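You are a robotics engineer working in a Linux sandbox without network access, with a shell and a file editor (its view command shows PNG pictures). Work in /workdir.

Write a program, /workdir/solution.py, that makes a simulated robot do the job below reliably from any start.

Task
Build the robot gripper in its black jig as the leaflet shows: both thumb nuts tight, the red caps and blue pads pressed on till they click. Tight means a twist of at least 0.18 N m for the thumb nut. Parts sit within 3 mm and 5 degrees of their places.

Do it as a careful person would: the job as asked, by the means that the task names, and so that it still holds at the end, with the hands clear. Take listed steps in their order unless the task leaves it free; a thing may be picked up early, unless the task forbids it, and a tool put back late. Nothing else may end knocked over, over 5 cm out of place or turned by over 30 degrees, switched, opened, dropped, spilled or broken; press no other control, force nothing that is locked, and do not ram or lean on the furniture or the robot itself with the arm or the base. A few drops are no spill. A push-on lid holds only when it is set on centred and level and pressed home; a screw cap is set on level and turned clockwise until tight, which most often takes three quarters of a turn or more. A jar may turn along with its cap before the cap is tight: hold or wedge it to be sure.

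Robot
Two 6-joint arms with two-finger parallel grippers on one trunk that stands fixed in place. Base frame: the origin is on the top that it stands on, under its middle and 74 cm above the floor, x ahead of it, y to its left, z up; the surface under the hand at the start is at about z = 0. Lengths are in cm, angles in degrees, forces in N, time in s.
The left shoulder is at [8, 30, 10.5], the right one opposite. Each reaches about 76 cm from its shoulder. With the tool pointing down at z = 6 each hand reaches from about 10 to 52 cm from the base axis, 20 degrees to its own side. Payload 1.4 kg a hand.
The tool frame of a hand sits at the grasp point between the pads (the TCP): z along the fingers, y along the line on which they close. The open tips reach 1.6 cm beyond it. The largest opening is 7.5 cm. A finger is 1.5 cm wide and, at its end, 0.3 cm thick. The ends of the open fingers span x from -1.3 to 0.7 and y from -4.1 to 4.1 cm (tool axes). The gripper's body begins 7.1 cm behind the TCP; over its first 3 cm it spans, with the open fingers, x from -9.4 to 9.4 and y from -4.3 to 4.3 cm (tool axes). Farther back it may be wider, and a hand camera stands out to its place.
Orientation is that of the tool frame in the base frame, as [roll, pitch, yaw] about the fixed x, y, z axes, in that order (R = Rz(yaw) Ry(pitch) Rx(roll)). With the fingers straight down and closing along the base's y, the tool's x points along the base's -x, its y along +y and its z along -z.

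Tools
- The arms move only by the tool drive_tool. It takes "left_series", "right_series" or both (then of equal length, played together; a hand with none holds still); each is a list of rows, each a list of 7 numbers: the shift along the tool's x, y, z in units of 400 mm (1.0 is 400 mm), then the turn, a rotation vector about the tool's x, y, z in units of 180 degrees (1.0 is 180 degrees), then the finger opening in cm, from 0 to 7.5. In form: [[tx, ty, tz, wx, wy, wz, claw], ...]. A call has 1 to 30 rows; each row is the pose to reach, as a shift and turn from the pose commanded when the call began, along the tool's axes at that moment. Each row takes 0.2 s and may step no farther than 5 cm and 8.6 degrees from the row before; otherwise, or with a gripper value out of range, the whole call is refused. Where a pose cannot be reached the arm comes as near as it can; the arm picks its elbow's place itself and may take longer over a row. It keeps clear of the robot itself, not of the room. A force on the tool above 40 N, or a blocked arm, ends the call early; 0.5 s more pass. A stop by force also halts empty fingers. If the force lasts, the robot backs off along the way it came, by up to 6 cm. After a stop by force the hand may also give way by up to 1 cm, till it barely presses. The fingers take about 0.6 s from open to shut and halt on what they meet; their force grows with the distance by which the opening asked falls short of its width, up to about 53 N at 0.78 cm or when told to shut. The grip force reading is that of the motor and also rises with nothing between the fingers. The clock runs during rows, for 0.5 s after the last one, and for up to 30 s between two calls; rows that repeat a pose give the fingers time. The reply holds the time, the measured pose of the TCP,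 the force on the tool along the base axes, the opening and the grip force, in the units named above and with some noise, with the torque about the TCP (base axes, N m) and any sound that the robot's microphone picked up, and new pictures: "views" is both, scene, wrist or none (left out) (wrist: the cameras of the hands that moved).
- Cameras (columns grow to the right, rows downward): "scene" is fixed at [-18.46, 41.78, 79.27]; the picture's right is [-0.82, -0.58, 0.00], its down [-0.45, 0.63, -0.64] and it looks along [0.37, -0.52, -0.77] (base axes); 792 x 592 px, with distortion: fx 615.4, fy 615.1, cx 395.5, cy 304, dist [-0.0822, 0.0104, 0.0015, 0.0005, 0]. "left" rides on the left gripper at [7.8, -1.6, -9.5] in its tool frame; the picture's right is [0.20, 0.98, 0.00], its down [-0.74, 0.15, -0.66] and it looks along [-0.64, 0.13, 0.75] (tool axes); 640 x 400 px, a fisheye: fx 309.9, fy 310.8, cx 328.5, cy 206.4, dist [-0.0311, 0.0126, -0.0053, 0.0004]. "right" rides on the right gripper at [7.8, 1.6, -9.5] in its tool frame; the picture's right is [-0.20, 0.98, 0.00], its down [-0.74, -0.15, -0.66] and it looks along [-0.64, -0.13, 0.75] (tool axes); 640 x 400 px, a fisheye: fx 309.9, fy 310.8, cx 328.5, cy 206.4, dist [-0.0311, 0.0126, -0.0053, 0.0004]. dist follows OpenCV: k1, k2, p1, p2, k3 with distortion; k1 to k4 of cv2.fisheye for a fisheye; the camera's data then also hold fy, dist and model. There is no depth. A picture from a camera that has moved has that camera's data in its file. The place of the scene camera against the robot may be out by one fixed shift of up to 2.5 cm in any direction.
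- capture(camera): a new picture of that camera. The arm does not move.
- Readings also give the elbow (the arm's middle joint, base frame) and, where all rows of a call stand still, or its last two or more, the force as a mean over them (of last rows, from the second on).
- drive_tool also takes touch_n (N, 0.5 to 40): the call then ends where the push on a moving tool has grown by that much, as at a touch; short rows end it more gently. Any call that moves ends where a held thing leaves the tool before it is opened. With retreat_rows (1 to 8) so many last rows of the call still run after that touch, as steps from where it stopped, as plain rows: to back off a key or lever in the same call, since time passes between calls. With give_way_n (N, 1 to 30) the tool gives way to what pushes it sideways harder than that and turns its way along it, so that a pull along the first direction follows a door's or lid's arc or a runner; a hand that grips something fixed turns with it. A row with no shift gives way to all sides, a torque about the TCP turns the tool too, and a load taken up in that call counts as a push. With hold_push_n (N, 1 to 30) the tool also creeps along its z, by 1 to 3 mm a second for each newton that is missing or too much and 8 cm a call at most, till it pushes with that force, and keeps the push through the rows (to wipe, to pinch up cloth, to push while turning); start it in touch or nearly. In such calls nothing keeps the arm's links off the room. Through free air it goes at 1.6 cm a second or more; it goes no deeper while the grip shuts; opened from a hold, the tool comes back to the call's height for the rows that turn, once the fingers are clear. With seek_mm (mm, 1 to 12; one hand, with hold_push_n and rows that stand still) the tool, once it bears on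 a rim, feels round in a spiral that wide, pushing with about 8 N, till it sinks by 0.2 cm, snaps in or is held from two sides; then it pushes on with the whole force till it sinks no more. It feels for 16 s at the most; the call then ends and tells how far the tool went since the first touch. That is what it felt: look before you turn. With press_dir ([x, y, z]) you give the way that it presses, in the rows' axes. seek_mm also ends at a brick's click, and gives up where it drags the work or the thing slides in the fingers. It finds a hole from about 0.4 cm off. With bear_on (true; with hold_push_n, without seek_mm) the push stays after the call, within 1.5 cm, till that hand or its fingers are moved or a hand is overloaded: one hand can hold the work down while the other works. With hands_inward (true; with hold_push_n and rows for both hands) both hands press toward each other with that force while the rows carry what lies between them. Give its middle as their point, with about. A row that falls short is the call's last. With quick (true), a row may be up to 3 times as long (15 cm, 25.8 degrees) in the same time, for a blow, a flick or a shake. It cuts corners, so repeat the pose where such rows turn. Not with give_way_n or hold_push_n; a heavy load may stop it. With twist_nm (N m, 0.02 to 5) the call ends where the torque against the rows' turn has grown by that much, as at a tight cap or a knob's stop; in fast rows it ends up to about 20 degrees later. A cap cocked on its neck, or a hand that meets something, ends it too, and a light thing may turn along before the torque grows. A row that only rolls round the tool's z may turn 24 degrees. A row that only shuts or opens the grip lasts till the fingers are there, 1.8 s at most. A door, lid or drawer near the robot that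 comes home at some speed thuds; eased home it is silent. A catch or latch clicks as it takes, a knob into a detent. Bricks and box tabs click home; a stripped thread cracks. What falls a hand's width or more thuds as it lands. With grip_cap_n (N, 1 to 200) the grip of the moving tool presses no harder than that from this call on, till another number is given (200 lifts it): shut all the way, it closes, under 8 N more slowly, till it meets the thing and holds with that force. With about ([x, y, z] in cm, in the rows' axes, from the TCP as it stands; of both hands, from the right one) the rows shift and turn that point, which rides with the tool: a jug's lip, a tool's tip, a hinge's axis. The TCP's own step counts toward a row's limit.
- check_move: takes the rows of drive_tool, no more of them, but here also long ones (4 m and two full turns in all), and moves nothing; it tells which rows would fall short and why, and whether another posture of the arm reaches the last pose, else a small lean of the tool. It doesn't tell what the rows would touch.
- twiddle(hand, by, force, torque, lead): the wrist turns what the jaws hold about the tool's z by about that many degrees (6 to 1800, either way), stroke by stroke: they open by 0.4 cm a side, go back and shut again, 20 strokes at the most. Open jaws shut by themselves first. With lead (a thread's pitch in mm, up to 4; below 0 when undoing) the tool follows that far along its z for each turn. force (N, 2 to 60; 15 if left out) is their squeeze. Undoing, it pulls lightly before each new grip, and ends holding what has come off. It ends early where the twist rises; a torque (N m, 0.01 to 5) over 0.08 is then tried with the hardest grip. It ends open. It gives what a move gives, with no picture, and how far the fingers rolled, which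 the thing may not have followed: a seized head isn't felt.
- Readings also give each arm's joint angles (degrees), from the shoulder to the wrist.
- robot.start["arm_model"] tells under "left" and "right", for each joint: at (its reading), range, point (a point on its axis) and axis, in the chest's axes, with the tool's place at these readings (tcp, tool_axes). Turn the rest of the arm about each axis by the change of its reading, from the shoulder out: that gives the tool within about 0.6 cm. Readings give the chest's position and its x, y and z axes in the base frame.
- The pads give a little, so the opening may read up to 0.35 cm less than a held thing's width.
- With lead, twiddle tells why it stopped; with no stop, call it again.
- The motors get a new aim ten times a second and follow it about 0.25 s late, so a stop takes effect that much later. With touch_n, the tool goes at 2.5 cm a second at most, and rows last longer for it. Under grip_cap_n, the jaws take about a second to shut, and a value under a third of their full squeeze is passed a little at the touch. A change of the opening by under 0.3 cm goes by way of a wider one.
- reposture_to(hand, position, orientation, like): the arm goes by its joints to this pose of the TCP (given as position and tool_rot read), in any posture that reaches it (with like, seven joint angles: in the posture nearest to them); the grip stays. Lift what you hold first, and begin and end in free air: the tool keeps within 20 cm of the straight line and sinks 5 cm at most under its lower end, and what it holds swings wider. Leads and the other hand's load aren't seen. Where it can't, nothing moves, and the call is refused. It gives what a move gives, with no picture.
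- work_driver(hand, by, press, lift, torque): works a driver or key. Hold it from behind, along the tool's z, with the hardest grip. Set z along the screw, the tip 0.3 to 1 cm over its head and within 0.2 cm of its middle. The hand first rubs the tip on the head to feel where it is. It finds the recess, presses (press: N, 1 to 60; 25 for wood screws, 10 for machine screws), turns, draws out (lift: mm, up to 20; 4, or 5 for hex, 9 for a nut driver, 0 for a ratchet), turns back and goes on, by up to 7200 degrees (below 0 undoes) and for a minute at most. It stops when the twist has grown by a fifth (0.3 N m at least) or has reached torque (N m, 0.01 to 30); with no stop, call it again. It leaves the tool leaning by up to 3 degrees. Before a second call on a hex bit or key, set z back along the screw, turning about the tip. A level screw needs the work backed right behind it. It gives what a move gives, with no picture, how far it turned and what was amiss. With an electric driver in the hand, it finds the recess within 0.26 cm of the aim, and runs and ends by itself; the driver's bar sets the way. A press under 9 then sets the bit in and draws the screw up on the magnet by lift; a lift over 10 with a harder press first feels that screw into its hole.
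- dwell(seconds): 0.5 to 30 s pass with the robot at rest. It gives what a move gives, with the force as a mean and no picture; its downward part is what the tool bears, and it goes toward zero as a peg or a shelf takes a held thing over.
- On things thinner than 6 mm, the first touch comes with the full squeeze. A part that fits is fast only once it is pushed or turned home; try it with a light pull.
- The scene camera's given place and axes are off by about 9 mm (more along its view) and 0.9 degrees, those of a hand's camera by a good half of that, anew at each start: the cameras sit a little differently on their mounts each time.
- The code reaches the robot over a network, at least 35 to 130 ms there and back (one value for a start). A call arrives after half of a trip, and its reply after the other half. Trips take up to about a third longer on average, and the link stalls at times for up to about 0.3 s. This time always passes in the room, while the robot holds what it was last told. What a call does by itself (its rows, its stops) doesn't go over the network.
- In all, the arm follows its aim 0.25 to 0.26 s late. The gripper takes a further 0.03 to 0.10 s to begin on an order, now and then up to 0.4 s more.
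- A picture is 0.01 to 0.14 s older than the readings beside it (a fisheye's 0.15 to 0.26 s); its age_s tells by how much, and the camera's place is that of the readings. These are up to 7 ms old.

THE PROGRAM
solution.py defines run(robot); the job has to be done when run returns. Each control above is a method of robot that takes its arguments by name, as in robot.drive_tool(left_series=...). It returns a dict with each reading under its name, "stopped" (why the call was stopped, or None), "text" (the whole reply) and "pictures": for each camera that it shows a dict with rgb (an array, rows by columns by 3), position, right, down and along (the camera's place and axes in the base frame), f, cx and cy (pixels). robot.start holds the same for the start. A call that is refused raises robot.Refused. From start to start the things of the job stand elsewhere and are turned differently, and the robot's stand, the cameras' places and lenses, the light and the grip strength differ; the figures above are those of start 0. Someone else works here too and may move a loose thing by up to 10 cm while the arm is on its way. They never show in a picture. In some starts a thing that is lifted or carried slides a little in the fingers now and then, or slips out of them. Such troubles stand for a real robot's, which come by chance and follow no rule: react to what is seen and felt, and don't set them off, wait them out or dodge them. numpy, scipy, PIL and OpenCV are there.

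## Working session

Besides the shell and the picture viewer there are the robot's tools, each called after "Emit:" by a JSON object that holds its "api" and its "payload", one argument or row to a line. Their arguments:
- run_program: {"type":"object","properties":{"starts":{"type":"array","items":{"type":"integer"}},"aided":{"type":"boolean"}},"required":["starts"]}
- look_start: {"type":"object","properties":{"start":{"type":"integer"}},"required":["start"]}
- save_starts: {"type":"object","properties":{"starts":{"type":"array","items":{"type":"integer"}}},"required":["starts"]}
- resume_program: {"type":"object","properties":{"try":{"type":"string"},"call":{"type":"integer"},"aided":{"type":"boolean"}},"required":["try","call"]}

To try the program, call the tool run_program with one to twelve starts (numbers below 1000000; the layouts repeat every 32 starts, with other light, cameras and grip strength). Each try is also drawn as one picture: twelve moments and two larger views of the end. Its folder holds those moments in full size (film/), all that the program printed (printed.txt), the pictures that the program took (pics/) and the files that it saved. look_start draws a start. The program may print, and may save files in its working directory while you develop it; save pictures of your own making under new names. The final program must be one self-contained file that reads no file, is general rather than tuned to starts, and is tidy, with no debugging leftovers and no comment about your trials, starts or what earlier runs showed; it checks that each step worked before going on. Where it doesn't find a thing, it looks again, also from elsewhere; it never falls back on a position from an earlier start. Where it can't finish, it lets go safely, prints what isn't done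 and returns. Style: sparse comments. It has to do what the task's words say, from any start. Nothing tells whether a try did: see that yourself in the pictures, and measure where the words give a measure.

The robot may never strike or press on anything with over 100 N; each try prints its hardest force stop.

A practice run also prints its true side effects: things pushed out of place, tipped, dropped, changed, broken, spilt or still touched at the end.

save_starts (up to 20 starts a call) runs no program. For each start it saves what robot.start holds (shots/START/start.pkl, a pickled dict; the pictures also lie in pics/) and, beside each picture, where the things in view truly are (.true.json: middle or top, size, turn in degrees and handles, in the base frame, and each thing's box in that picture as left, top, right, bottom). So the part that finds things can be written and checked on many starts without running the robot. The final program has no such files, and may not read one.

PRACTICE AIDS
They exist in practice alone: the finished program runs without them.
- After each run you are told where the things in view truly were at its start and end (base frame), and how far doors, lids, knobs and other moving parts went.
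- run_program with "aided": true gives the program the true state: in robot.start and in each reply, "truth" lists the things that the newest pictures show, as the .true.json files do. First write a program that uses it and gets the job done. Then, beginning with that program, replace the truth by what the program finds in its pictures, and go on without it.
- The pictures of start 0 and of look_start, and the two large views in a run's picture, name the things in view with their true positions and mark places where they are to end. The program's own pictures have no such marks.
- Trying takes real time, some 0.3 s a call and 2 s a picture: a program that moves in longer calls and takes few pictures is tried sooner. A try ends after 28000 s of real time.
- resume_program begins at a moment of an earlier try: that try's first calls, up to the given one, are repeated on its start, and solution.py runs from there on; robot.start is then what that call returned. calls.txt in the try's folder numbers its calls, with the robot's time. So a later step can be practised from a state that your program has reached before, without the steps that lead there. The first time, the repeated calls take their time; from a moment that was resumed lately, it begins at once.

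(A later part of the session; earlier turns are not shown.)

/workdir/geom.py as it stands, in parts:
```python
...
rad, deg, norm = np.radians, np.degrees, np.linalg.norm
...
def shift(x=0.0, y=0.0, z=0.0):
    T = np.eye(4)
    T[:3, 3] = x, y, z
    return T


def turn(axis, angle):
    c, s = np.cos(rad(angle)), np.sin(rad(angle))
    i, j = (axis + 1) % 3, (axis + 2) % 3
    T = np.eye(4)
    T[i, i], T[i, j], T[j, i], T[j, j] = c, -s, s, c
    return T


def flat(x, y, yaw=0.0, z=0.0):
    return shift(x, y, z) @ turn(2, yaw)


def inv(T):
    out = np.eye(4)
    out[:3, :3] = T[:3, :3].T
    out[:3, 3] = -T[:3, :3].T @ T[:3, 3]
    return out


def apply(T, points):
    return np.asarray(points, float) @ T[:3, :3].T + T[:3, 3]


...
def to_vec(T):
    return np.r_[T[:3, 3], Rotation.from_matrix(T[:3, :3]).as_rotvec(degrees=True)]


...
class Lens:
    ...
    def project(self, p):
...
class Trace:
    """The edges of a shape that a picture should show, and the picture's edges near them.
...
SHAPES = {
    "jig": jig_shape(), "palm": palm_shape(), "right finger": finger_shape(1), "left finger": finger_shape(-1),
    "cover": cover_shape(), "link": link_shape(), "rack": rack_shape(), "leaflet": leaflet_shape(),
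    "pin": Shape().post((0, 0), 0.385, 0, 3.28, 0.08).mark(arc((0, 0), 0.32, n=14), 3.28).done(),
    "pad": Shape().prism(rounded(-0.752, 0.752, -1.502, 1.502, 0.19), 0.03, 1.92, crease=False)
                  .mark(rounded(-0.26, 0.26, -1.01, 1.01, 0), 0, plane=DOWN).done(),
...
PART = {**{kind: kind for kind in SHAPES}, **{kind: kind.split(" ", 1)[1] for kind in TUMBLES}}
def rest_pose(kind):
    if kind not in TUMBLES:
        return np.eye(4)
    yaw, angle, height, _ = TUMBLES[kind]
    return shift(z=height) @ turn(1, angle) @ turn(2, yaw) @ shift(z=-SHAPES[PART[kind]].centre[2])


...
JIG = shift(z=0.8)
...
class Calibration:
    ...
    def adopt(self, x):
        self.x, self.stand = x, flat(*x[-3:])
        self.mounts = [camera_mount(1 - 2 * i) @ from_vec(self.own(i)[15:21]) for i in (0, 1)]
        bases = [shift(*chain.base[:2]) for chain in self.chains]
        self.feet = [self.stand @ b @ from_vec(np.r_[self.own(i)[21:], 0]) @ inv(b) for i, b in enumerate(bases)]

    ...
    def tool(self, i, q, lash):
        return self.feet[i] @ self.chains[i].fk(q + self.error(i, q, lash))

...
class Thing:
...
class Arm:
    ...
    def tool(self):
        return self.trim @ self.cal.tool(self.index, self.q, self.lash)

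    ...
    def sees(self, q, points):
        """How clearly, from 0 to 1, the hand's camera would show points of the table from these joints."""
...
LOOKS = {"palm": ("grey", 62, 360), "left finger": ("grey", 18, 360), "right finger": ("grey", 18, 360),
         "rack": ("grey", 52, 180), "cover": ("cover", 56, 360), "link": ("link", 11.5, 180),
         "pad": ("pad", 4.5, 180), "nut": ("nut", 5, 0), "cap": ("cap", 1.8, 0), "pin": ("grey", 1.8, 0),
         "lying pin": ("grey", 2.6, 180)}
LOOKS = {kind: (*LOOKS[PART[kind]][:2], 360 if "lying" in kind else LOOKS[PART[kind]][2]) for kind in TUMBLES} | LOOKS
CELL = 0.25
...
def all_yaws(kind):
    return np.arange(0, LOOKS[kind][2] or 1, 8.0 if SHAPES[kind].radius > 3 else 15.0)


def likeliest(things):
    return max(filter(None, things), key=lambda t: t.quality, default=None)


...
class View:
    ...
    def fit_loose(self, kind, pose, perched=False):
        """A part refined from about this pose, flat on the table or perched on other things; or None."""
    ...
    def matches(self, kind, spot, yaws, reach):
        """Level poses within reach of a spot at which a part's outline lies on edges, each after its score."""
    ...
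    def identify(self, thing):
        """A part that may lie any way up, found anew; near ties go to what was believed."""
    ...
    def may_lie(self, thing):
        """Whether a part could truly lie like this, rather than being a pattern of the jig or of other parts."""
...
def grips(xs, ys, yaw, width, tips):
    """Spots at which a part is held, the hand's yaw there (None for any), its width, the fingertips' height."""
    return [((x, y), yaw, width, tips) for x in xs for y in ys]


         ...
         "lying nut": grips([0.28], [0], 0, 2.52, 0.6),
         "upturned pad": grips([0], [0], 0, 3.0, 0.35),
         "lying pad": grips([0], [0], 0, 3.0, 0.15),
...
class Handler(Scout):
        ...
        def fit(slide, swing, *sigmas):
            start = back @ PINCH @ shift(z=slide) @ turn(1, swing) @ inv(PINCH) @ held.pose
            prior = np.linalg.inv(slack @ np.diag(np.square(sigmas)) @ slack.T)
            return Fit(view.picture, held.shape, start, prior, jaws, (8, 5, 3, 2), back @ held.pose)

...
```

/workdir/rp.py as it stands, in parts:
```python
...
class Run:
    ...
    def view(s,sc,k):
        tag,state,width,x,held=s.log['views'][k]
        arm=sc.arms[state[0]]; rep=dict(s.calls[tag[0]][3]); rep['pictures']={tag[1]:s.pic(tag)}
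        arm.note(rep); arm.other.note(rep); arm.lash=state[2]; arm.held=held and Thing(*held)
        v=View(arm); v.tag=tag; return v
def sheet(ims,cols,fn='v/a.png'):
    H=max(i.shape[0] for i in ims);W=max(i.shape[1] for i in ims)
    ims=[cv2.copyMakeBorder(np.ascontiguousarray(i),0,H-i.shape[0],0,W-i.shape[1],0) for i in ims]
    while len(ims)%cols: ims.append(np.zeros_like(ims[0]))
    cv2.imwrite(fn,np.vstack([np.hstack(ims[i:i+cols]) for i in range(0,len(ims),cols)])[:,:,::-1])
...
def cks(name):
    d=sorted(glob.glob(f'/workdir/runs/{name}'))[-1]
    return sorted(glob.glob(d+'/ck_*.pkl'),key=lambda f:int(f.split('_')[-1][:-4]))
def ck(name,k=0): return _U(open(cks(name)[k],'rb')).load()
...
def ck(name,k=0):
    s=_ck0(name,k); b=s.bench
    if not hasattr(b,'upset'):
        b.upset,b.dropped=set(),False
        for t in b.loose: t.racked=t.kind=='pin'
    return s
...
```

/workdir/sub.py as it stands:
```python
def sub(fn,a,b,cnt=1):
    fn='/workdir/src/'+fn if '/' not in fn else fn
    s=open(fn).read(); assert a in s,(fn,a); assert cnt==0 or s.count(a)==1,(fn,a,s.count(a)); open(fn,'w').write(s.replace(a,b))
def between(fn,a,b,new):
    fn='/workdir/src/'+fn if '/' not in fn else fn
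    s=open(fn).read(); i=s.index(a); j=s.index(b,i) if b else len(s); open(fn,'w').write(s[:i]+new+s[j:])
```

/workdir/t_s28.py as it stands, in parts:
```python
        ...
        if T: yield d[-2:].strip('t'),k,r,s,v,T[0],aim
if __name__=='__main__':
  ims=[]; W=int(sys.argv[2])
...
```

View /workdir/v/a.png

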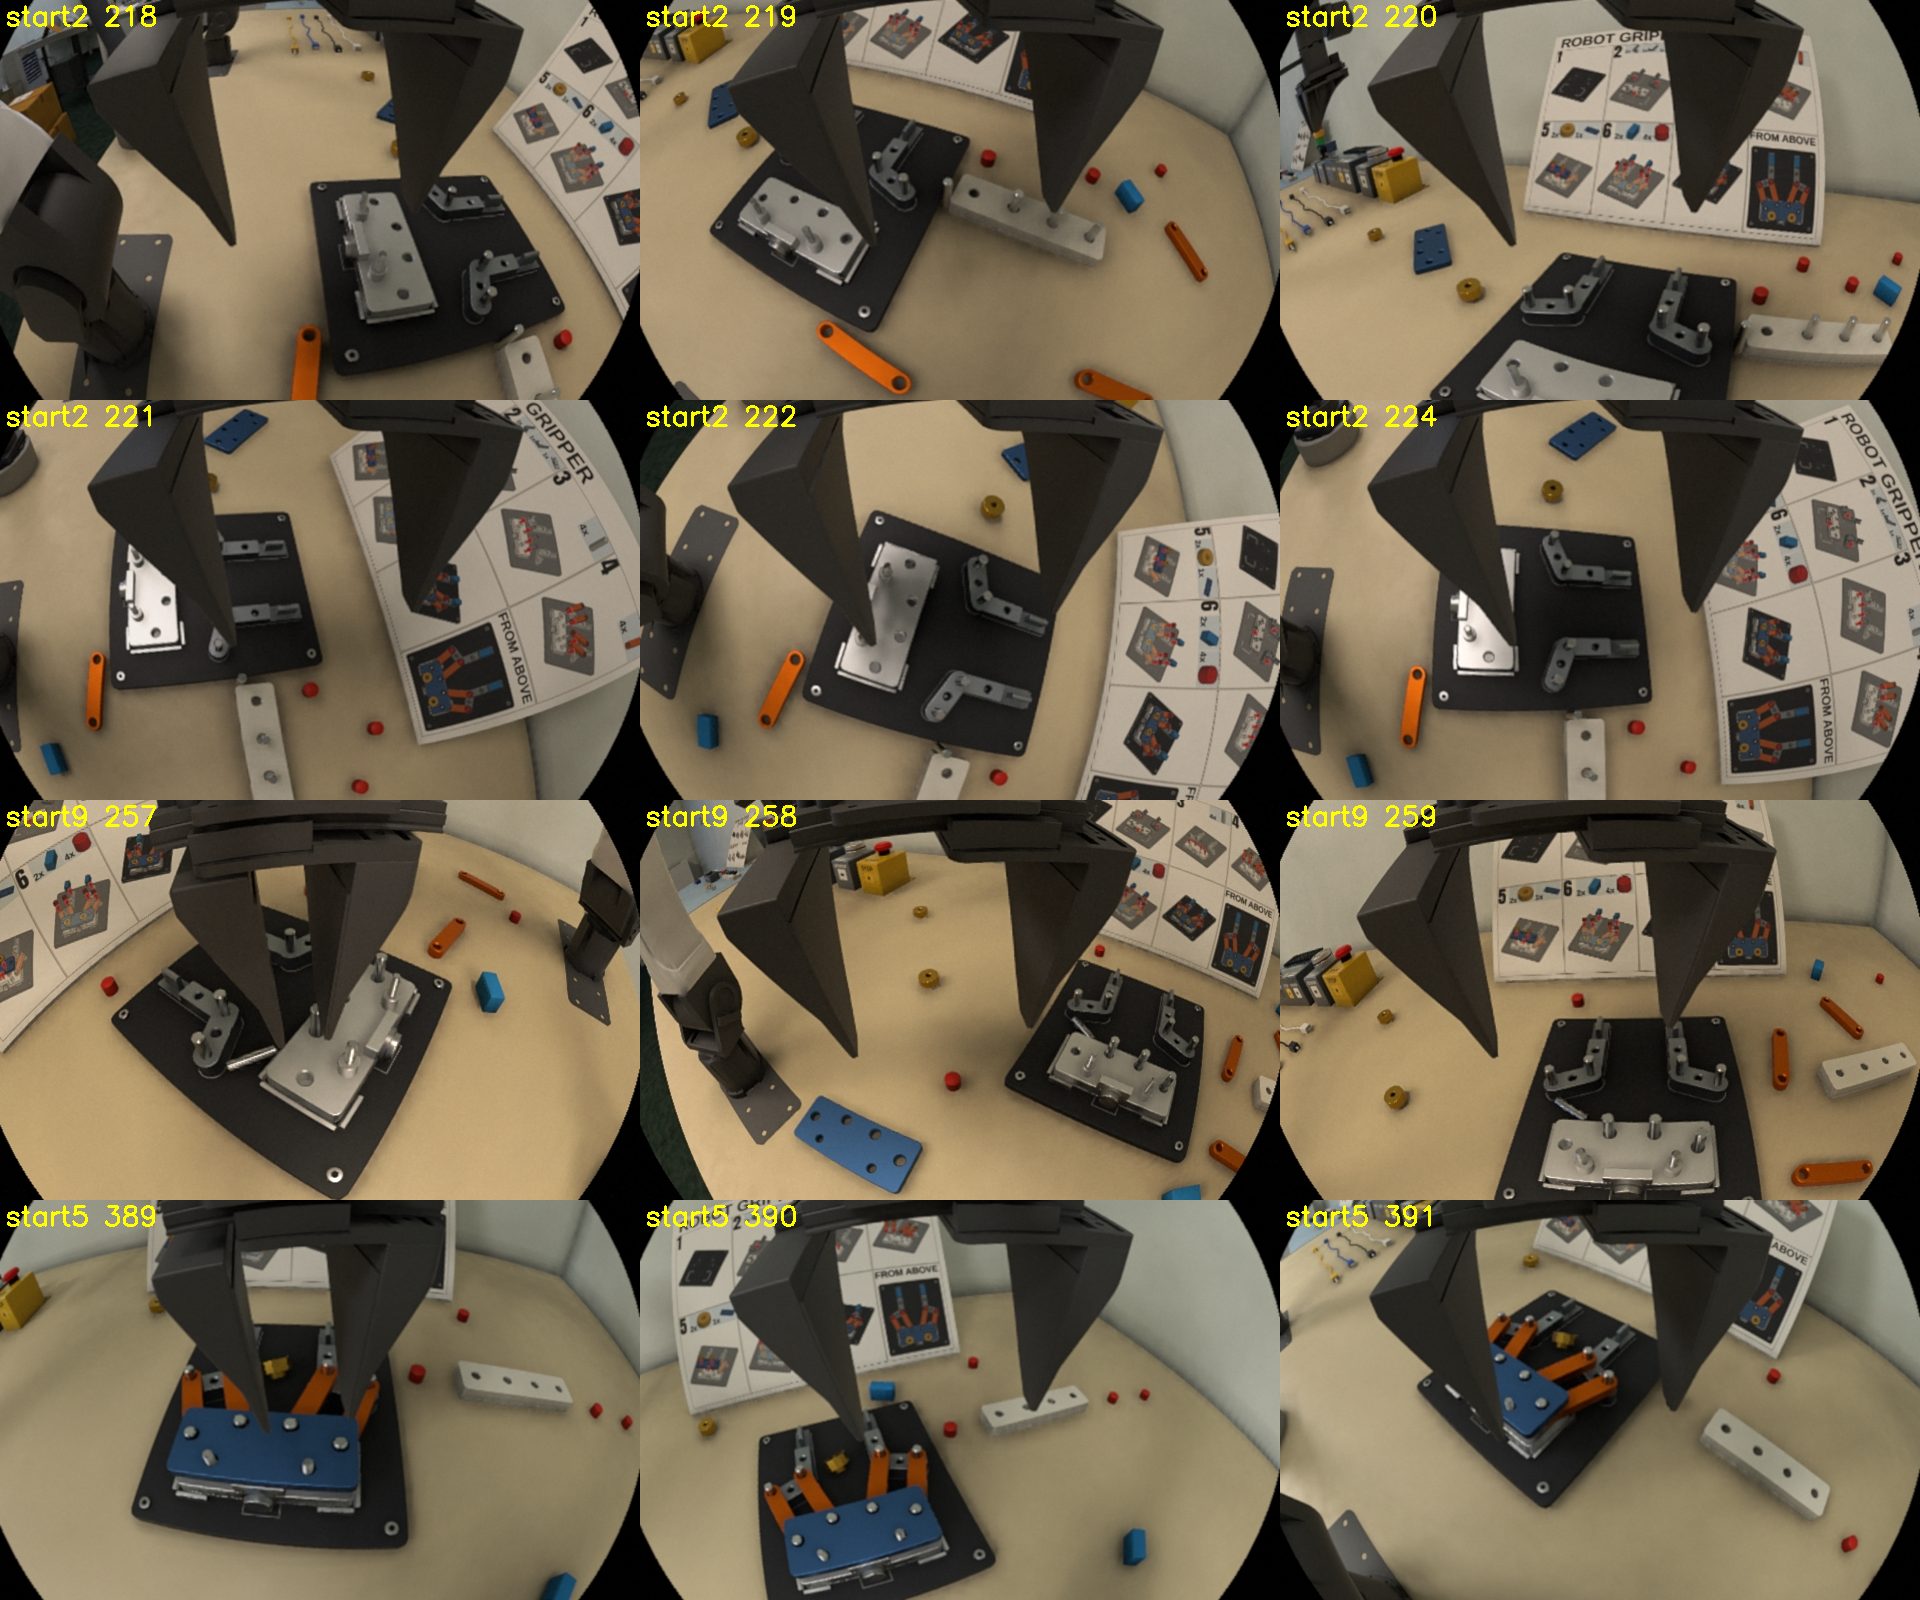

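```bash
cd /workdir && cat t_id.py; cat src/d_models.py | sed -n 60,131p; grep -n "def draw" -A16 dev.py | head -40; cat look.py
```

```text
import os; os.environ['OPENBLAS_NUM_THREADS']='1'
from t_s28 import *
cv2.setNumThreads(1)
ims=[]
for st,k,r,s,v,t,aim in hovers(sys.argv[1],sys.argv[2].split(',')):
    c0=[f for f in cks(os.path.basename(r.dir)) if int(f.split('_')[-1][:-4])<v.tag[0]]; b=ck(os.path.basename(r.dir),len(c0)-1).bench
    part=NAME[t['name']]; s.bench.loose[:]=[x for x in b.loose if PART[x.kind]!=part or x.racked]; s.bench.upset={part}
    kind=('lying ' if t['tilt']<135 or part=='pin' else 'upturned ')+part
    yaw=yaw_of(s.cal.tool(*v.state)@DOWN)
    t0=time.time(); f=v.identify(Thing(kind,flat(*aim[:2],yaw)))
    c=v.picture.lens.project(apply(inv(v.camera),aim)[None])[0]; W=100
    im=cv2.resize(cv2.getRectSubPix(np.ascontiguousarray(v.picture.rgb),(W,W),tuple(map(float,c))),(170,170),interpolation=cv2.INTER_CUBIC)
    if f:
        for u in Trace(v.picture,f.shape,f.fit.pose).uv[::2]: cv2.circle(im,tuple(int(x) for x in (u-c)*170/W+85),1,(0,255,0),-1)
    cv2.putText(im,'%s/%d t%d %s %.0fs'%(st,v.tag[0],t['tilt'],'%s%s %.2f'%(f.kind[:3],'^'*int(f.perched),f.quality) if f else '-',time.time()-t0),(2,12),0,.38,(255,255,0),1); ims.append(im)
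pickle.dump(ims,open('v/id_%s.pkl'%sys.argv[2][:3],'wb'))
    s = Shape().prism(stadium((0, -3.115), (0, 3.115), 0.777), 0.08, 0.9, crease=False)
    return s.mark(arc((0, 3.112), 0.465), 0.9).mark(arc((0, -3.112), 0.465), 0.9).done()


def rack_shape():
    outline = rounded(-6.99, 6.99, -1.795, 1.795, 0.48)
    s = Shape().prism(outline, 0, 1.6, drawn=False).mark(outline, 1.6)
    for k in range(4):
        s.mark(arc(((k - 1.5) * PITCH, 0), 0.555), 1.6)
    return s.done()


def leaflet_shape(half=21.0):
    s = Shape(1.0).hull([(x, y, z) for x in (-half, half) for y, z in ((0, 0), (15, 26), (20, 0))], drawn=False)
    s.prism(rounded(-half, half, -1, 0, 0), 0, 0.8, drawn=False)
    face = turn(0, 60)
    s.mark(rounded(-half, half, 0, 30, 0), 0.05, plane=face)
    s.mark(rounded(10.78, 19.56, 1.54, 11.6, 0), 0.05, DARK, plane=face)
    for left in (-19.6, 18.8), (-9.5, 17.5), (0.5, 17.6), (10.6, 17.7), (-19.6, 4.3), (-9.5, 4.1), (0.5, 5.7):
        s.mark(np.add(left, [(0, 0), (5.9, -1.85), (9, 2.8), (3.1, 4.65)]), 0.05, DARK, plane=face)
    return s.done()


@lru_cache(None)
def jaw_shape(opening):
    s = Shape()
    rings = ((0.6, -0.6), (0, 0.27), 1.31), ((0.6, -2.91), (0.07, 0.755), -1.35), ((0.63, -6.75), (0.35, 2.46), -5.5)
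    for m in (1, -1):
        tip, neck, root = ([(x, m * (opening / 2 + y), z) for x in xs for y in ys] for xs, ys, z in rings)
        s.hull(tip + neck, DARK, False).hull(neck + root, DARK, False)
    half = max(4.4, opening / 2 + 3)
    return s.prism(rounded(-11, 0.9, -half, half, 0), -10, -5.3, drawn=False).done()


SHAPES = {
    "jig": jig_shape(), "palm": palm_shape(), "right finger": finger_shape(1), "left finger": finger_shape(-1),
    "cover": cover_shape(), "link": link_shape(), "rack": rack_shape(), "leaflet": leaflet_shape(),
    "pin": Shape().post((0, 0), 0.385, 0, 3.28, 0.08).mark(arc((0, 0), 0.32, n=14), 3.28).done(),
    "pad": Shape().prism(rounded(-0.752, 0.752, -1.502, 1.502, 0.19), 0.03, 1.92, crease=False)
                  .mark(rounded(-0.26, 0.26, -1.01, 1.01, 0), 0, plane=DOWN).done(),
    "cap": Shape().post((0, 0), 0.73, 0.03, 1.32, 0.1, crease=False).mark(arc((0, 0), 0.46), 0, plane=DOWN).done(),
    "nut": Shape().post((0, 0), 1.26, 0.56, 1.48, crease=False).post((0, 0), 0.7, 0, 0.56, drawn=False)
                  .mark(arc((0, 0), 0.33), 1.48).mark(arc((0, 0), 0.33), 0, plane=DOWN)
                  .mark(arc((0, 0), 0.73), 0, plane=DOWN).done(),
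}

# Other ways in which a dropped part comes to rest: its turns about z and then y, the height of its middle,
# and how far the hand must tip it back for it to fall a quarter turn nearer upright.
TUMBLES = {"upturned nut": (0, 180, 0.76, 80), "lying nut": (0, 90, 1.26, 70),
           "upturned pad": (0, 180, 1.03, 70), "lying pad": (0, 90, 0.75, 70),
           "upturned cap": (0, 180, 0.7, 77), "lying cap": (0, 90, 0.75, 70),
           "lying left finger": (0, 90, 0.87, 60), "lying right finger": (180, 90, 0.87, 60),
           "lying palm": (-90, 90, 2.487, 65), "lying pin": (0, 90, 0.4, 88)}
PART = {**{kind: kind for kind in SHAPES}, **{kind: kind.split(" ", 1)[1] for kind in TUMBLES}}


def rest_pose(kind):
    if kind not in TUMBLES:
        return np.eye(4)
    yaw, angle, height, _ = TUMBLES[kind]
    return shift(z=height) @ turn(1, angle) @ turn(2, yaw) @ shift(z=-SHAPES[PART[kind]].centre[2])


def tipped(kind):
    """The kind that a tumbled part becomes when tipped back, and its pose in that one's frame as it is let go."""
    result = kind.replace("upturned", "lying") if "upturned" in kind else PART[kind]
    pose = rest_pose(result) @ inv(rest_pose(kind))
    pose = pose @ shift(*SHAPES[kind].centre) @ turn(1, 90 - TUMBLES[kind][3]) @ shift(*-SHAPES[kind].centre)
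    return result, shift(z=-apply(pose, SHAPES[kind].points)[:, 2].min()) @ pose


SHAPES.update({kind: SHAPES[PART[kind]].posed(rest_pose(kind)) for kind in TUMBLES})
23:def draw(pic,traces,scale=3,box=None,pad=25):
24-    if box is None:
25-        uv=np.vstack([t.uv for t in traces]+[np.zeros((0,2))]); 
26-        if len(uv)==0: uv=np.array([[300,180],[340,220]])
27-        lo=np.maximum(uv.min(0)-pad,0).astype(int);hi=(uv.max(0)+pad).astype(int);box=(*lo,*hi)
28-    x0,y0,x1,y1=box
29-    im=cv2.resize(pic.rgb[y0:y1,x0:x1],None,fx=scale,fy=scale,interpolation=cv2.INTER_CUBIC)
30-    for t in traces:
31-        w=t.match(np.zeros(len(t.uv)),.8)[1] if hasattr(t,'offsets') else np.ones(len(t.uv))
32-        for (u,v),k in zip(t.uv,w):
33-            cv2.circle(im,(int(((u-x0+.5)*scale-.5)*8),int(((v-y0+.5)*scale-.5)*8)),6,(0,255,0) if k>.4 else (255,0,255),-1,cv2.LINE_AA,3)
34-    return im
from dev import *
V=pickle.load(open('views.pkl','rb'))
def crops(tag,P,half=60,scale=4,run=None,idx=None):
    out=[]
    for k,v in enumerate([v for v in V if v['tag']==tag and (run is None or v['run']==run)]):
        if idx is not None and k not in idx: continue
        uv=v['pic'].lens.project(apply(inv(v['cam']),P));u,w=uv.astype(int)
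        im=cv2.copyMakeBorder(v['pic'].rgb,400,400,400,400,0)[w+400-half:w+400+half,u+400-half:u+400+half][::-1,::-1]
        im=cv2.resize(im,None,fx=scale,fy=scale,interpolation=cv2.INTER_CUBIC);cv2.putText(im,str(k),(4,16),0,.6,(255,255,0),2);out.append(im)
    return out
```

```bash
cd /workdir && cat src/c_edges.py
```

```text
# ---------------------------------------------------------------- shapes and their outlines

PAD = 64
ANY, DARK, BRIGHT, LINE = 0, 1, -1, 2   # what lies inside an edge; LINE is a thin bright mark


def arc(centre, r, a0=0.0, a1=360.0, n=20):
    return np.asarray(centre) + r * heading(np.linspace(a0, a1, n, endpoint=a1 - a0 < 360)).T


def rounded(x0, x1, y0, y1, r):
    corners = (x1 - r, y1 - r), (x0 + r, y1 - r), (x0 + r, y0 + r), (x1 - r, y0 + r)
    return np.vstack([arc(c, r, 90 * i, 90 * i + 90, 5 if r else 1) for i, c in enumerate(corners)])


def stadium(a, b, r):
    way = deg(np.arctan2(b[1] - a[1], b[0] - a[0]))
    return np.vstack([arc(b, r, way - 90, way + 90, 11), arc(a, r, way + 90, way + 270, 11)])


def lifted(outline, z):
    return np.c_[outline, np.full(len(outline), float(z))]


class Shape:
    """Convex solids and surface marks, with points sampled along their edges."""

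    def __init__(self, step=0.2):
        self.step = step
        self.solids, self.corners, self.rows = [], [], []

    def edge(self, a, b, na, nb, kind, crease):
        length = norm(b - a)
        n = max(1, int(length / self.step + 0.37))
        for t in (np.arange(n) + 0.5) / n:
            self.rows.append([*(a + t * (b - a)), *((b - a) / length), *na, *nb,
                              kind, crease, length / n / 0.2, len(self.solids)])

    def hull(self, points, kind=ANY, crease=True, drawn=True):
        hull = ConvexHull(points)
        p, normals = hull.points, hull.equations[:, :3]
        edges = {}
        for i, face in enumerate(hull.simplices):
            for k, j in enumerate(hull.neighbors[i]):
                if i < j and normals[i] @ normals[j] < 0.9999:
                    edges[tuple(sorted(np.delete(face, k)))] = normals[i], normals[j]
        for (a, b), (na, nb) in sorted(edges.items()) if drawn else ():
            self.edge(p[a], p[b], na, nb, kind, crease and na @ nb < 0.5)
        self.solids.append(np.unique(hull.equations.round(5), axis=0))
        self.corners.append(p[hull.vertices])
        return self

    def prism(self, outline, z0, z1, **how):
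        return self.hull(np.vstack([lifted(outline, z0), lifted(outline, z1)]), **how)

    def post(self, centre, r, z0, z1, taper=0.0, **how):
        rings = [lifted(arc(centre, r), z0), lifted(arc(centre, r), z1 - taper)]
        return self.hull(np.vstack(rings + [lifted(arc(centre, r - taper), z1)] * (taper > 0)), **how)

    def mark(self, outline, z, kind=ANY, closed=True, plane=np.eye(4)):
        p, up = apply(plane, lifted(outline, z)), plane[:3, 2]
        for a, b in zip(p, np.roll(p, -1, 0)) if closed else zip(p, p[1:]):
            self.edge(a, b, np.cross(b - a, up) / norm(b - a), up, kind, 2)
        return self

    def done(self):
        r = np.array(self.rows).reshape(-1, 16)
        keep = np.ones(len(r), bool)
        for i, planes in enumerate(self.solids):
            for a, b in ((r[:, 6:9], r[:, 9:12]), (r[:, 9:12], r[:, 6:9])):
                inside = ((r[:, :3] + 0.06 * a - 0.03 * b) @ planes[:, :3].T + planes[:, 3] < 0).all(1)
                keep &= ~inside | (r[:, 15] == i) | (r[:, 13] == 2)
        r = r[keep]
        self.p, self.t, self.na, self.nb = r[:, :3], r[:, 3:6], r[:, 6:9], r[:, 9:12]
        self.kind, self.crease, self.weight = r[:, 12], r[:, 13], r[:, 14]
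        self.planes = np.vstack(self.solids)
        self.starts = np.cumsum([0] + [len(s) for s in self.solids[:-1]])
        self.points = np.vstack(self.corners)
        self.centre = (self.points.min(0) + self.points.max(0)) / 2
        self.radius = norm(self.points - self.centre, axis=1).max()
        self.small = self.radius < 3
        return self

    def posed(self, T):
        s, R = Shape(self.step), T[:3, :3]
        s.rows = [[*apply(T, r[:3]), *R @ r[3:6], *R @ r[6:9], *R @ r[9:12], *r[12:]] for r in self.rows]
        s.solids, s.corners = [planes @ inv(T) for planes in self.solids], [apply(T, c) for c in self.corners]
        return s.done()

    def distance(self, points):
        """A lower bound of each point's distance from the shape; below zero inside it."""
        return np.maximum.reduceat(points @ self.planes[:, :3].T + self.planes[:, 3], self.starts, 1).min(1)

    def hides(self, eye, points, grow=-0.02):
        """Which of the points this shape hides from the eye (both in its own frame)."""
        at_eye = self.planes[:, :3] @ eye + self.planes[:, 3] - grow
        at_point = points @ self.planes[:, :3].T + self.planes[:, 3] - grow
        cross = at_eye / (at_eye - at_point + 1e-12)
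        enter = np.where(at_eye > 0, np.where(at_point > 0, 2.0, cross), 0.0)
        leave = np.where((at_eye <= 0) & (at_point > 0), cross, 1.0)
        return (np.maximum.reduceat(enter, self.starts, 1) < np.minimum.reduceat(leave, self.starts, 1)).any(1)


class Picture:
    def __init__(self, picture):
        self.rgb = picture["rgb"]
        self.lens = Lens(picture)
        self.given = camera_pose(picture["position"], picture["right"], picture["along"])
        mix = np.array([[0.33, 0.45, 0.22], [0.9, -0.9, 0.0], [0.45, 0.45, -0.9]], np.float32)
        self.colour = cv2.transform(cv2.GaussianBlur(self.rgb.astype(np.float32), (0, 0), 0.6), mix)
        self.maps = None

    def edge_maps(self):
        """How much of an edge each pixel lies on or beside, for twelve directions."""
        if self.maps is None:
            scale = np.sqrt(self.colour[..., :1] / 100 + 0.2) * 8
            gx, gy = (cv2.Sobel(self.colour, -1, *d) / scale for d in ((1, 0), (0, 1)))
            xx, xy, yy = (cv2.GaussianBlur((a * b).sum(2), (0, 0), 0.8) for a, b in ((gx, gx), (gx, gy), (gy, gy)))
            strength = np.maximum(((xx - yy) ** 2 + 4 * xy ** 2) ** 0.25 - 1.5, 0)
            strength /= strength + 4
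            double = np.arctan2(2 * xy, xx - yy)
            self.maps = np.zeros((12, strength.shape[0] + 2 * PAD, strength.shape[1] + 2 * PAD), np.float32)
            for k in range(12):
                m = strength * np.maximum(np.cos(double - np.float32(k * np.pi / 6)), 0) ** 2
                self.maps[k, PAD:-PAD, PAD:-PAD] = cv2.GaussianBlur(cv2.dilate(m, np.ones((2, 2))), (0, 0), 1.0)
        return self.maps


class Trace:
    """The edges of a shape that a picture should show, and the picture's edges near them.

    `pose` and the poses of the `blockers` (shape, pose, margin) are in the camera's frame.
    """

    def __init__(self, picture, shape, pose, blockers=(), every=1):
        self.picture = picture
        eye = inv(pose)[:3, 3]
        sight = eye - shape.p
        fa, fb = (shape.na * sight).sum(1), (shape.nb * sight).sum(1)
        rim = (fa * fb < 0) & (shape.crease < 2)
        drawn = rim | (shape.crease == 1) & (fa > 0) & (fb > 0) | (shape.crease == 2) & (fb > 0)
        i = np.flatnonzero(drawn)[::every]
        self.whole = shape.weight[i].sum()
        i = i[picture.lens.shows(picture.lens.project(apply(pose, shape.p[i])))]
        i = i[~shape.hides(eye, shape.p[i])]
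        for other, place, margin in blockers:
            back = inv(place)
            i = i[~other.hides(back[:3, 3], apply(back @ pose, shape.p[i]), margin)]
        self.index, self.p, self.weight, self.rim = i, shape.p[i], shape.weight[i], rim[i]
        mark = shape.crease[i] == 2
        self.kind = np.where(self.rim | mark, shape.kind[i], ANY)
        self.uv = self.pixels(pose)
        along = picture.lens.project(apply(pose, self.p + 0.01 * shape.t[i])) - self.uv
        self.along = along / (norm(along, axis=1, keepdims=True) + 1e-9)
        self.normal = self.along[:, ::-1] * (1, -1)
        out = shape.na[i] + shape.nb[i] * ~mark[:, None]
        out = picture.lens.project(apply(pose, self.p + 0.01 * out)) - self.uv
        self.normal *= np.where((out * self.normal).sum(1) < 0, -1, 1)[:, None]
        self.ways = np.round(np.arctan2(self.normal[:, 1], self.normal[:, 0]) * 12 / np.pi).astype(int) % 12
        self.weight = self.weight * np.clip(norm(along, axis=1) * 100 * norm(sight[i], axis=1)
                                            / picture.lens.f[0], 0, 1)

    def pixels(self, pose):
        return self.picture.lens.project(apply(pose, self.p))

    def slide(self, reach):
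        """The shift in the picture that lays the outline best on edges, and its score."""
        maps = self.picture.edge_maps()
        total = np.zeros((2 * reach + 1, 2 * reach + 1), np.float32)
        for k, (u, v), w in zip(self.ways, np.round(self.uv + 0.5).astype(int) + PAD, self.weight.astype(np.float32)):
            total += w * maps[k, v - reach:v + reach + 1, u - reach:u + reach + 1]
        v, u = np.unravel_index(total.argmax(), total.shape)
        return np.array([u - reach, v - reach], float), total[v, u] / (self.weight.sum() + 1)

    def scores(self, uv):
        """How well the outline lies on edges for each set of pixels."""
        u, v = np.moveaxis(np.clip(np.round(uv + 0.5), -PAD, self.picture.lens.size).astype(int) + PAD, -1, 0)
        return self.picture.edge_maps()[self.ways, v, u] @ self.weight / (self.weight.sum() + 1)

    def profile(self, reach):
        """Edge strength at whole pixels along each normal."""
        s = np.arange(-reach - 2, reach + 3)
        at = self.uv[:, None] + s[:, None] * self.normal[:, None]
        c = sum(sample(self.picture.colour, at + k * self.along[:, None]) for k in (-1.2, 0, 1.2)) / 3
        slope = (c[:, 3:-1] - c[:, 1:-3]) / 2
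        light = c[..., 0]
        ridge = light[:, 2:-2] - np.maximum(light[:, :-4], light[:, 4:]) / 2 - (light[:, :-4] + light[:, 4:]) / 4
        kind = self.kind[:, None]
        strength = np.where(kind == ANY, norm(slope, axis=2), np.where(kind == LINE, ridge, slope[..., 0] * kind))
        return strength, np.sqrt(light[:, 2:-2] / 100 + 0.2)

    def search(self, reach):
        strength, scale = self.profile(reach + 1)
        a, b, c = strength[:, :-2], strength[:, 1:-1], strength[:, 2:]
        peak = np.where((b > a) & (b >= c), b / scale[:, 1:-1], 0)
        place = np.arange(-reach, reach + 1) + 0.5 * (a - c) / np.minimum(a - 2 * b + c, -1e-6)
        best = np.argsort(-peak, axis=1)[:, :4]
        self.offsets = np.clip(np.take_along_axis(place, best, 1), -reach - 1, reach + 1)
        peak = np.maximum(np.take_along_axis(peak, best, 1) - 1.5, 0)
        self.strengths = peak / (peak + 5) * np.sqrt(peak / (peak[:, :1] + 1e-6))
        return self

    def moved(self, pose):
        return ((self.pixels(pose) - self.uv) * self.normal).sum(1)

    def match(self, moved, spread):
        """Each point's distance to its likely edge, and how likely that edge is."""
        gap = self.offsets - moved[:, None]
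        like = self.strengths * np.exp(-0.5 * (gap / spread) ** 2)
        total = like.sum(1)
        return (like * gap).sum(1) / (total + 1e-9), total / (total + 0.15)

    def support(self, pose):
        """The share of the outline in view that lies on an edge of the picture."""
        return float(self.weight @ self.match(self.moved(pose), 0.8)[1] / (self.weight.sum() + 1e-9))


class Fit:
    """A shape's pose in a camera's frame, refined on the picture's edges.

    `prior` and `info` are inverse covariances of a small move in the shape's own frame.
    """

    def __init__(self, picture, shape, pose, prior, blockers=(), reaches=(6, 3), mean=None):
        mean = pose if mean is None else mean
        steps = np.diag([0.01, 0.01, 0.01, 0.1, 0.1, 0.1])
        self.info, self.support, self.seen, self.pose = np.zeros((6, 6)), 0.0, 0.0, pose
        for reach in reaches:
            trace = Trace(picture, shape, pose, blockers)
            self.whole = trace.whole + 1e-9
            if len(trace.p) < 6:
                return
            trace.search(reach)
            J = np.stack([trace.moved(pose @ from_vec(d)) / d.sum() for d in steps], 1)
            for spread in np.geomspace(reach / 2, max(0.7, reach / 6), 6):
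                gap, trust = trace.match(trace.moved(pose), spread)
                w = trace.weight * trust * 0.5 / max(1.0, spread)
                self.info = J.T @ (J * w[:, None])
                pull = J.T @ (w * gap) - prior @ to_vec(inv(mean) @ pose)
                pose = pose @ from_vec(np.linalg.solve(self.info + prior, pull))
        self.pose, self.support, self.seen = pose, trace.support(pose), trace.weight.sum()


def sure(*sigmas):
    return np.diag(1 / np.square(np.array(sigmas, float)))


def panned(picture, pose, uv, step):
    """The pose after a turn about the camera that moves pixel uv by step."""
    a, b = picture.lens.rays([uv, uv + step])
    return from_vec(np.r_[0, 0, 0, deg(np.cross(a, b))]) @ pose
```

```bash
cd /workdir && cat > t_29.py <<'E'
import os; os.environ['OPENBLAS_NUM_THREADS']='1'
from rp import *
cv2.setNumThreads(1)
def views(name,lo,hi):
    r=Run(name)
    for k,(tag,state,width,x,held) in enumerate(r.log['views']):
        if lo<=tag[0]<=hi:
            c0=[f for f in cks(name) if int(f.split('_')[-1][:-4])<tag[0]]; s=ck(name,len(c0)-1); s.__class__=Builder
            s.cal.adopt(x); v=r.view(s,k); v.arm.trim=np.eye(4)
            yield s,v
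def crop(v,P,things=(),text='',W=110,S=240):
    c=v.picture.lens.project(apply(inv(v.camera),np.array(P,float))[None])[0]
    im=cv2.resize(cv2.getRectSubPix(np.ascontiguousarray(v.picture.rgb),(W,W),tuple(map(float,c))),(S,S),interpolation=cv2.INTER_CUBIC)
    for f in filter(None,things):
        for u in Trace(v.picture,f.shape,inv(v.camera)@f.pose).uv[::2]: cv2.circle(im,tuple(int(x) for x in (u-c)*S/W+S/2),1,(0,255,0),-1)
    im=im[::-1,::-1].copy(); cv2.putText(im,text,(2,12),0,.42,(255,255,0),1); return im
def desc(f): return '%s%s %.2f'%(f.kind[:7],'^'*int(f.perched),f.quality) if f else '-'
if __name__=='__main__':
    ims=[]
    for s,v in views('029_start5',390,560):
        P=(-.5,3.2,2)
        if norm(v.cal.tool(*v.state)[:2,3]-P[:2])>4.5 or v.arm.held or 400<v.tag[0]<497: continue
        s.bench.upset={'nut'}
        f=v.identify(Thing('lying nut',flat(*P[:2],0,.8)))
        print(v.tag,desc(f),f and to_vec(f.pose),f and f.fit.support)
        ims.append(crop(v,P,[f],'%d %s'%(v.tag[0],desc(f))))
    sheet(ims,6)
E
time python t_29.py
```

```text
(393, 'right') lying n 0.52 [-0.78  2.97  0.    0.    0.   85.36] 0.6427942041802444
(397, 'right') lying n 0.51 [ -0.16   4.     0.    -0.    -0.   -91.97] 0.7200511414575713
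(398, 'right') - None None
(506, 'right') lying n 0.40 [   0.54    3.57    0.     -0.     -0.   -164.56] 0.5723593898144325
(511, 'right') lying n 0.45 [ -1.31   3.47   0.     0.     0.   -37.93] 0.6367004991685005
(512, 'right') lying n 0.40 [  0.48   3.18   0.     0.     0.   163.42] 0.5758989131516283
(514, 'right') lying n^ 0.48 [ -0.95   3.58   0.84   0.01  -0.09 -37.22] 0.5502076874744855
(517, 'right') lying n^ 0.52 [ -0.55   3.36   0.8    0.59   0.76 -73.46] 0.5876378418111167
(522, 'right') - None None
(524, 'right') lying n 0.52 [ -0.18   3.94   0.    -0.    -0.   -98.67] 0.726431253522957
(525, 'right') - None None
(532, 'right') nut^ 0.69 [-0.44  3.34  0.81 -0.5  -0.18 -0.  ] 0.709804669165448
(533, 'right') lying n 0.38 [   0.      3.95    0.     -0.     -0.   -104.02] 0.5543767562019434
(536, 'left') - None None
(538, 'right') lying n^ 0.57 [ -0.66   3.7    0.81  -0.25  -0.3  -76.37] 0.5785137491141811
(543, 'right') - None None
(545, 'right') lying n 0.55 [ -0.85   3.44   0.     0.     0.   130.34] 0.6517110206997575
(547, 'left') lying n 0.35 [  0.97   3.08   0.     0.     0.   142.26] 0.583621974941602
(550, 'right') - None None
real	0m36.239s
user	0m34.039s
sys	0m0.235s
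```

View /workdir/v/a.png

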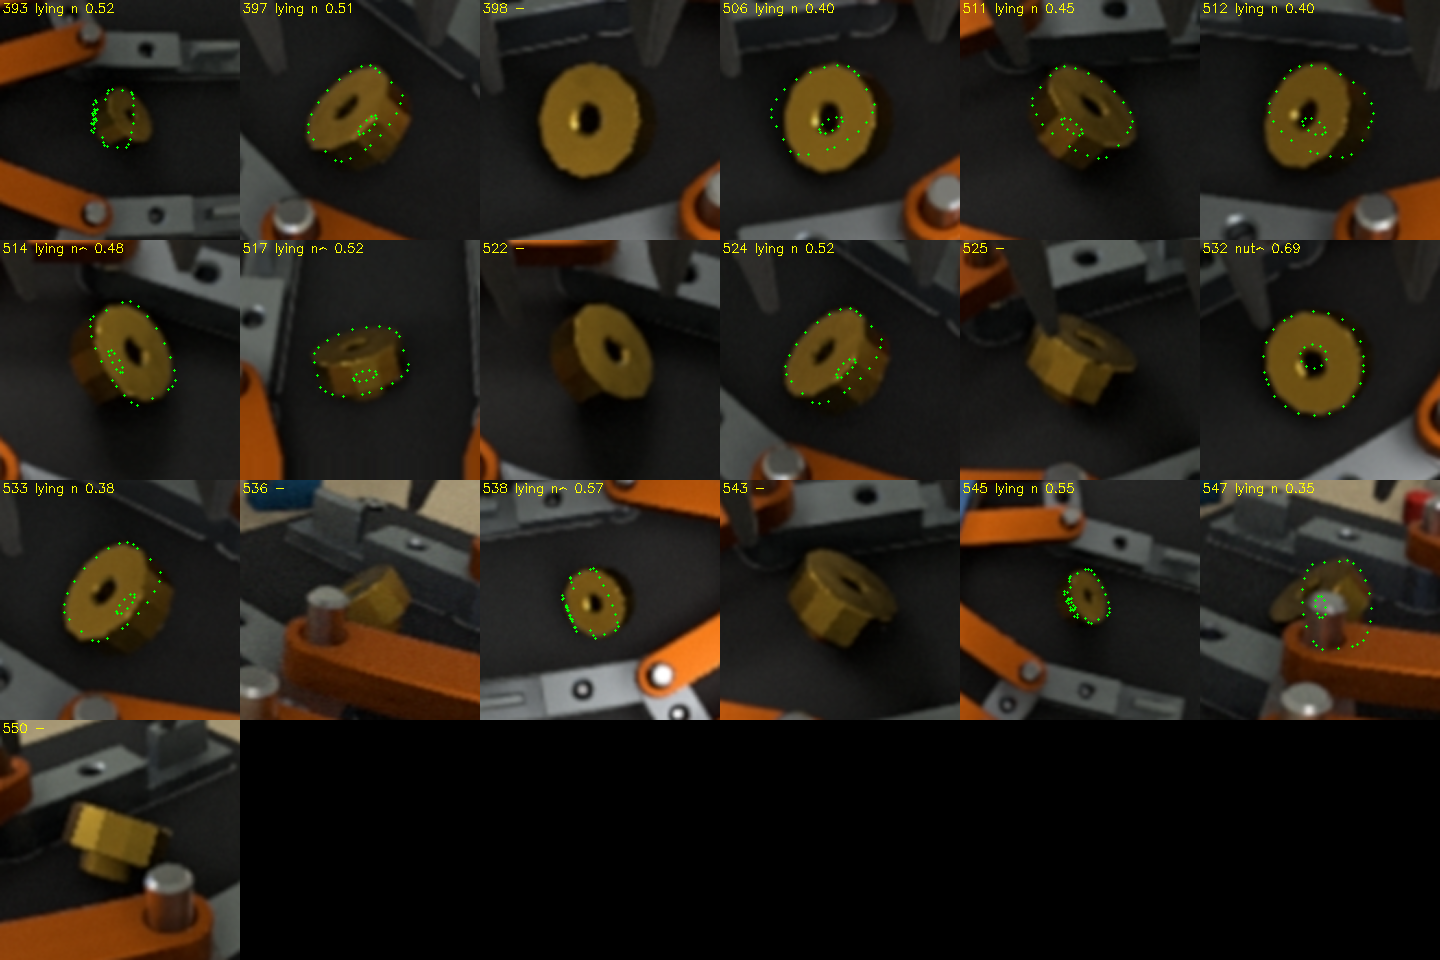

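```bash
cd /workdir && python - <<'E'
from sub import *
sub('d_models.py','''# Other ways in which a dropped part comes to rest: its turns about z and then y, the height of its middle,
# and how far the hand must tip it back for it to fall a quarter turn nearer upright.
TUMBLES = {"upturned nut": (0, 180, 0.76, 80), "lying nut": (0, 90, 1.26, 70),''','''# Other ways in which a dropped part comes to rest: its turns about z and then y, the height of its middle,
# and how far the hand must tip it back for it to come to rest nearer upright.
TUMBLES = {"upturned nut": (0, 180, 0.76, 80), "lying nut": (0, 90, 1.26, 75), "leaning nut": (0, 45, 1.02, 45),''')
sub('d_models.py','''turn(1, 90 - TUMBLES[kind][3]) @ shift(*-SHAPES[kind].centre)''','''turn(1, short) @ shift(*-SHAPES[kind].centre)''')
sub('d_models.py','''    pose = rest_pose(result) @ inv(rest_pose(kind))
''','''    pose, short = rest_pose(result) @ inv(rest_pose(kind)), min(TUMBLES[kind][1], 90) - TUMBLES[kind][3]
''')
sub('g_find.py','360 if "lying" in kind else LOOKS[PART[kind]][2])','LOOKS[PART[kind]][2] if "upturned" in kind else 360)')
sub('i_grasp.py','''         "upturned pad": grips([0], [0], 0, 3.0, 0.35),''','''         "leaning nut": grips([0.2], [0], 0, 2.52, 0.7),
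         "upturned pad": grips([0], [0], 0, 3.0, 0.35),''')
E
cat src/[a-y]_*.py > geom.py; python t_29.py; cat > t_29b.py <<'E'
from t_29 import *
ims=[]
for s,v in views('029_start9',257,275):
    P=(-5.1,.3,1.2)
    if v.arm.sees(v.state[1],np.array([P]))[0]<.1 and v.arm.sees(v.state[1],np.array([(-5.1,.3,5.5)]))[0]<.1: continue
    s.bench.upset={'pin'}
    ms=sorted(v.matches('lying pin',np.r_[P[:2],JIG[2,3]],all_yaws('lying pin'),1.65),key=lambda m:-m[0])[:4]
    fs=[v.fit_loose('lying pin',p,True) for _,p in ms]
    print(v.tag,[(round(float(m[0]),2),f and (round(f.quality,2),to_vec(f.pose)[[0,1,2,5]].round(1).tolist(),bool(v.may_lie(f)))) for m,f in zip(ms,fs)])
    f=likeliest(fs)
    ims.append(crop(v,P,[f],'%d %s'%(v.tag[0],desc(f))))
sheet(ims,6,'v/b.png')
E
python t_29b.py
```

```text
(393, 'right') leaning^ 0.63 [ -0.46   3.14   0.78   1.33  -0.97 107.36] 0.7106173875421136
(397, 'right') leaning^ 0.71 [ -0.48   3.08   0.83   1.67  -1.52 114.49] 0.7285560503081216
(398, 'right') leaning^ 0.71 [  0.08   3.26   0.37  -0.12  -0.14 161.01] 0.7868971513688156
(506, 'right') leaning^ 0.74 [ -0.43   3.08   0.86   0.95  -0.37 116.92] 0.7536566234684612
(511, 'right') leaning^ 0.66 [ -0.48   3.11   0.8    1.7   -1.41 108.42] 0.6783744984861262
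(512, 'right') leaning^ 0.71 [ -0.44   3.1    0.78   1.35  -0.62 117.54] 0.7286140002989271
(514, 'right') leaning^ 0.68 [ -0.51   3.07   0.78   1.42  -1.04 107.26] 0.6964250616676855
(517, 'right') leaning^ 0.61 [ -0.43   3.03   0.81   1.88  -1.62 112.01] 0.6440061492541141
(522, 'right') leaning^ 0.67 [ -0.47   3.09   0.86   1.28  -1.04 107.91] 0.6895997982692355
(524, 'right') leaning^ 0.72 [ -0.58   3.03   0.87   2.1   -0.5  118.72] 0.7342004276780317
(525, 'right') leaning^ 0.54 [ -0.73   2.82   0.85   0.01   0.12 100.84] 0.6040466428926213
(532, 'right') nut^ 0.69 [-0.44  3.34  0.81 -0.5  -0.18 -0.  ] 0.709804669165448
(533, 'right') leaning^ 0.70 [ -0.51   3.08   0.85   1.49  -1.34 114.85] 0.7184926338872276
(536, 'left') leaning^ 0.55 [-1.    2.4   0.87 -0.67  0.46 98.67] 0.6546960976214022
(538, 'right') leaning^ 0.65 [ -0.67   3.57   0.83   0.41   0.53 -66.94] 0.7152068829135171
(543, 'right') leaning^ 0.60 [ -0.42   3.1    0.87   1.9   -1.45 107.15] 0.6163746952646271
(545, 'right') leaning^ 0.60 [ -0.54   3.08   0.8    0.36  -0.65 102.05] 0.6990862400818268
(547, 'left') lying n 0.35 [  0.97   3.08   0.     0.     0.   142.26] 0.583621974941602
(550, 'right') leaning^ 0.87 [ -0.49   2.96   0.85   0.84  -0.35 113.92] 0.8034033481977908
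(257, 'right') [(0.7, None), (0.6, None), (0.58, None), (0.57, None)]
(258, 'right') [(0.58, (np.float64(0.39), [-5.8, -1.7, 1.7, 145.6], False)), (0.57, None), (0.54, (np.float64(0.38), [-6.4, 2.1, 0.8, 23.3], False)), (0.46, (np.float64(0.4), [-3.5, -1.7, 0.8, 178.1], False))]
(259, 'right') [(0.65, (np.float64(0.29), [-6.1, 0.9, 2.0, 27.2], False)), (0.62, (np.float64(0.43), [-5.0, -1.6, 0.8, 147.5], False)), (0.55, (np.float64(0.5), [-5.0, -1.6, 0.8, 146.8], False)), (0.52, (np.float64(0.32), [-5.6, -1.3, 1.3, 142.1], False))]
(261, 'right') [(0.63, (np.float64(0.52), [-5.1, -1.4, 0.8, 147.5], False)), (0.58, None), (0.55, None), (0.5, (np.float64(0.48), [-5.1, -1.5, 0.9, 144.9], False))]
(263, 'right') [(0.63, (np.float64(0.45), [-5.1, -1.6, 0.8, 150.1], False)), (0.47, (np.float64(0.44), [-5.0, -1.6, 0.8, 149.3], False)), (0.46, (np.float64(0.36), [-5.4, -2.0, 0.8, 172.4], False)), (0.34, None)]
(265, 'right') [(0.71, None), (0.62, None), (0.6, None), (0.51, None)]
(269, 'right') [(0.66, (np.float64(0.35), [-6.2, 1.1, 2.1, 21.6], False)), (0.66, (np.float64(0.51), [-5.0, -1.5, 0.8, 149.1], False)), (0.46, (np.float64(0.31), [-5.8, -1.3, 1.0, 159.1], False)), (0.43, (np.float64(0.34), [-4.8, -1.6, 1.4, 138.1], False))]
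(275, 'left') [(0.38, (np.float64(0.29), [-4.6, -0.9, 1.8, 92.5], False)), (0.36, (np.float64(0.39), [-3.6, 1.6, 1.6, 165.2], False)), (0.32, None), (0.31, None)]
```

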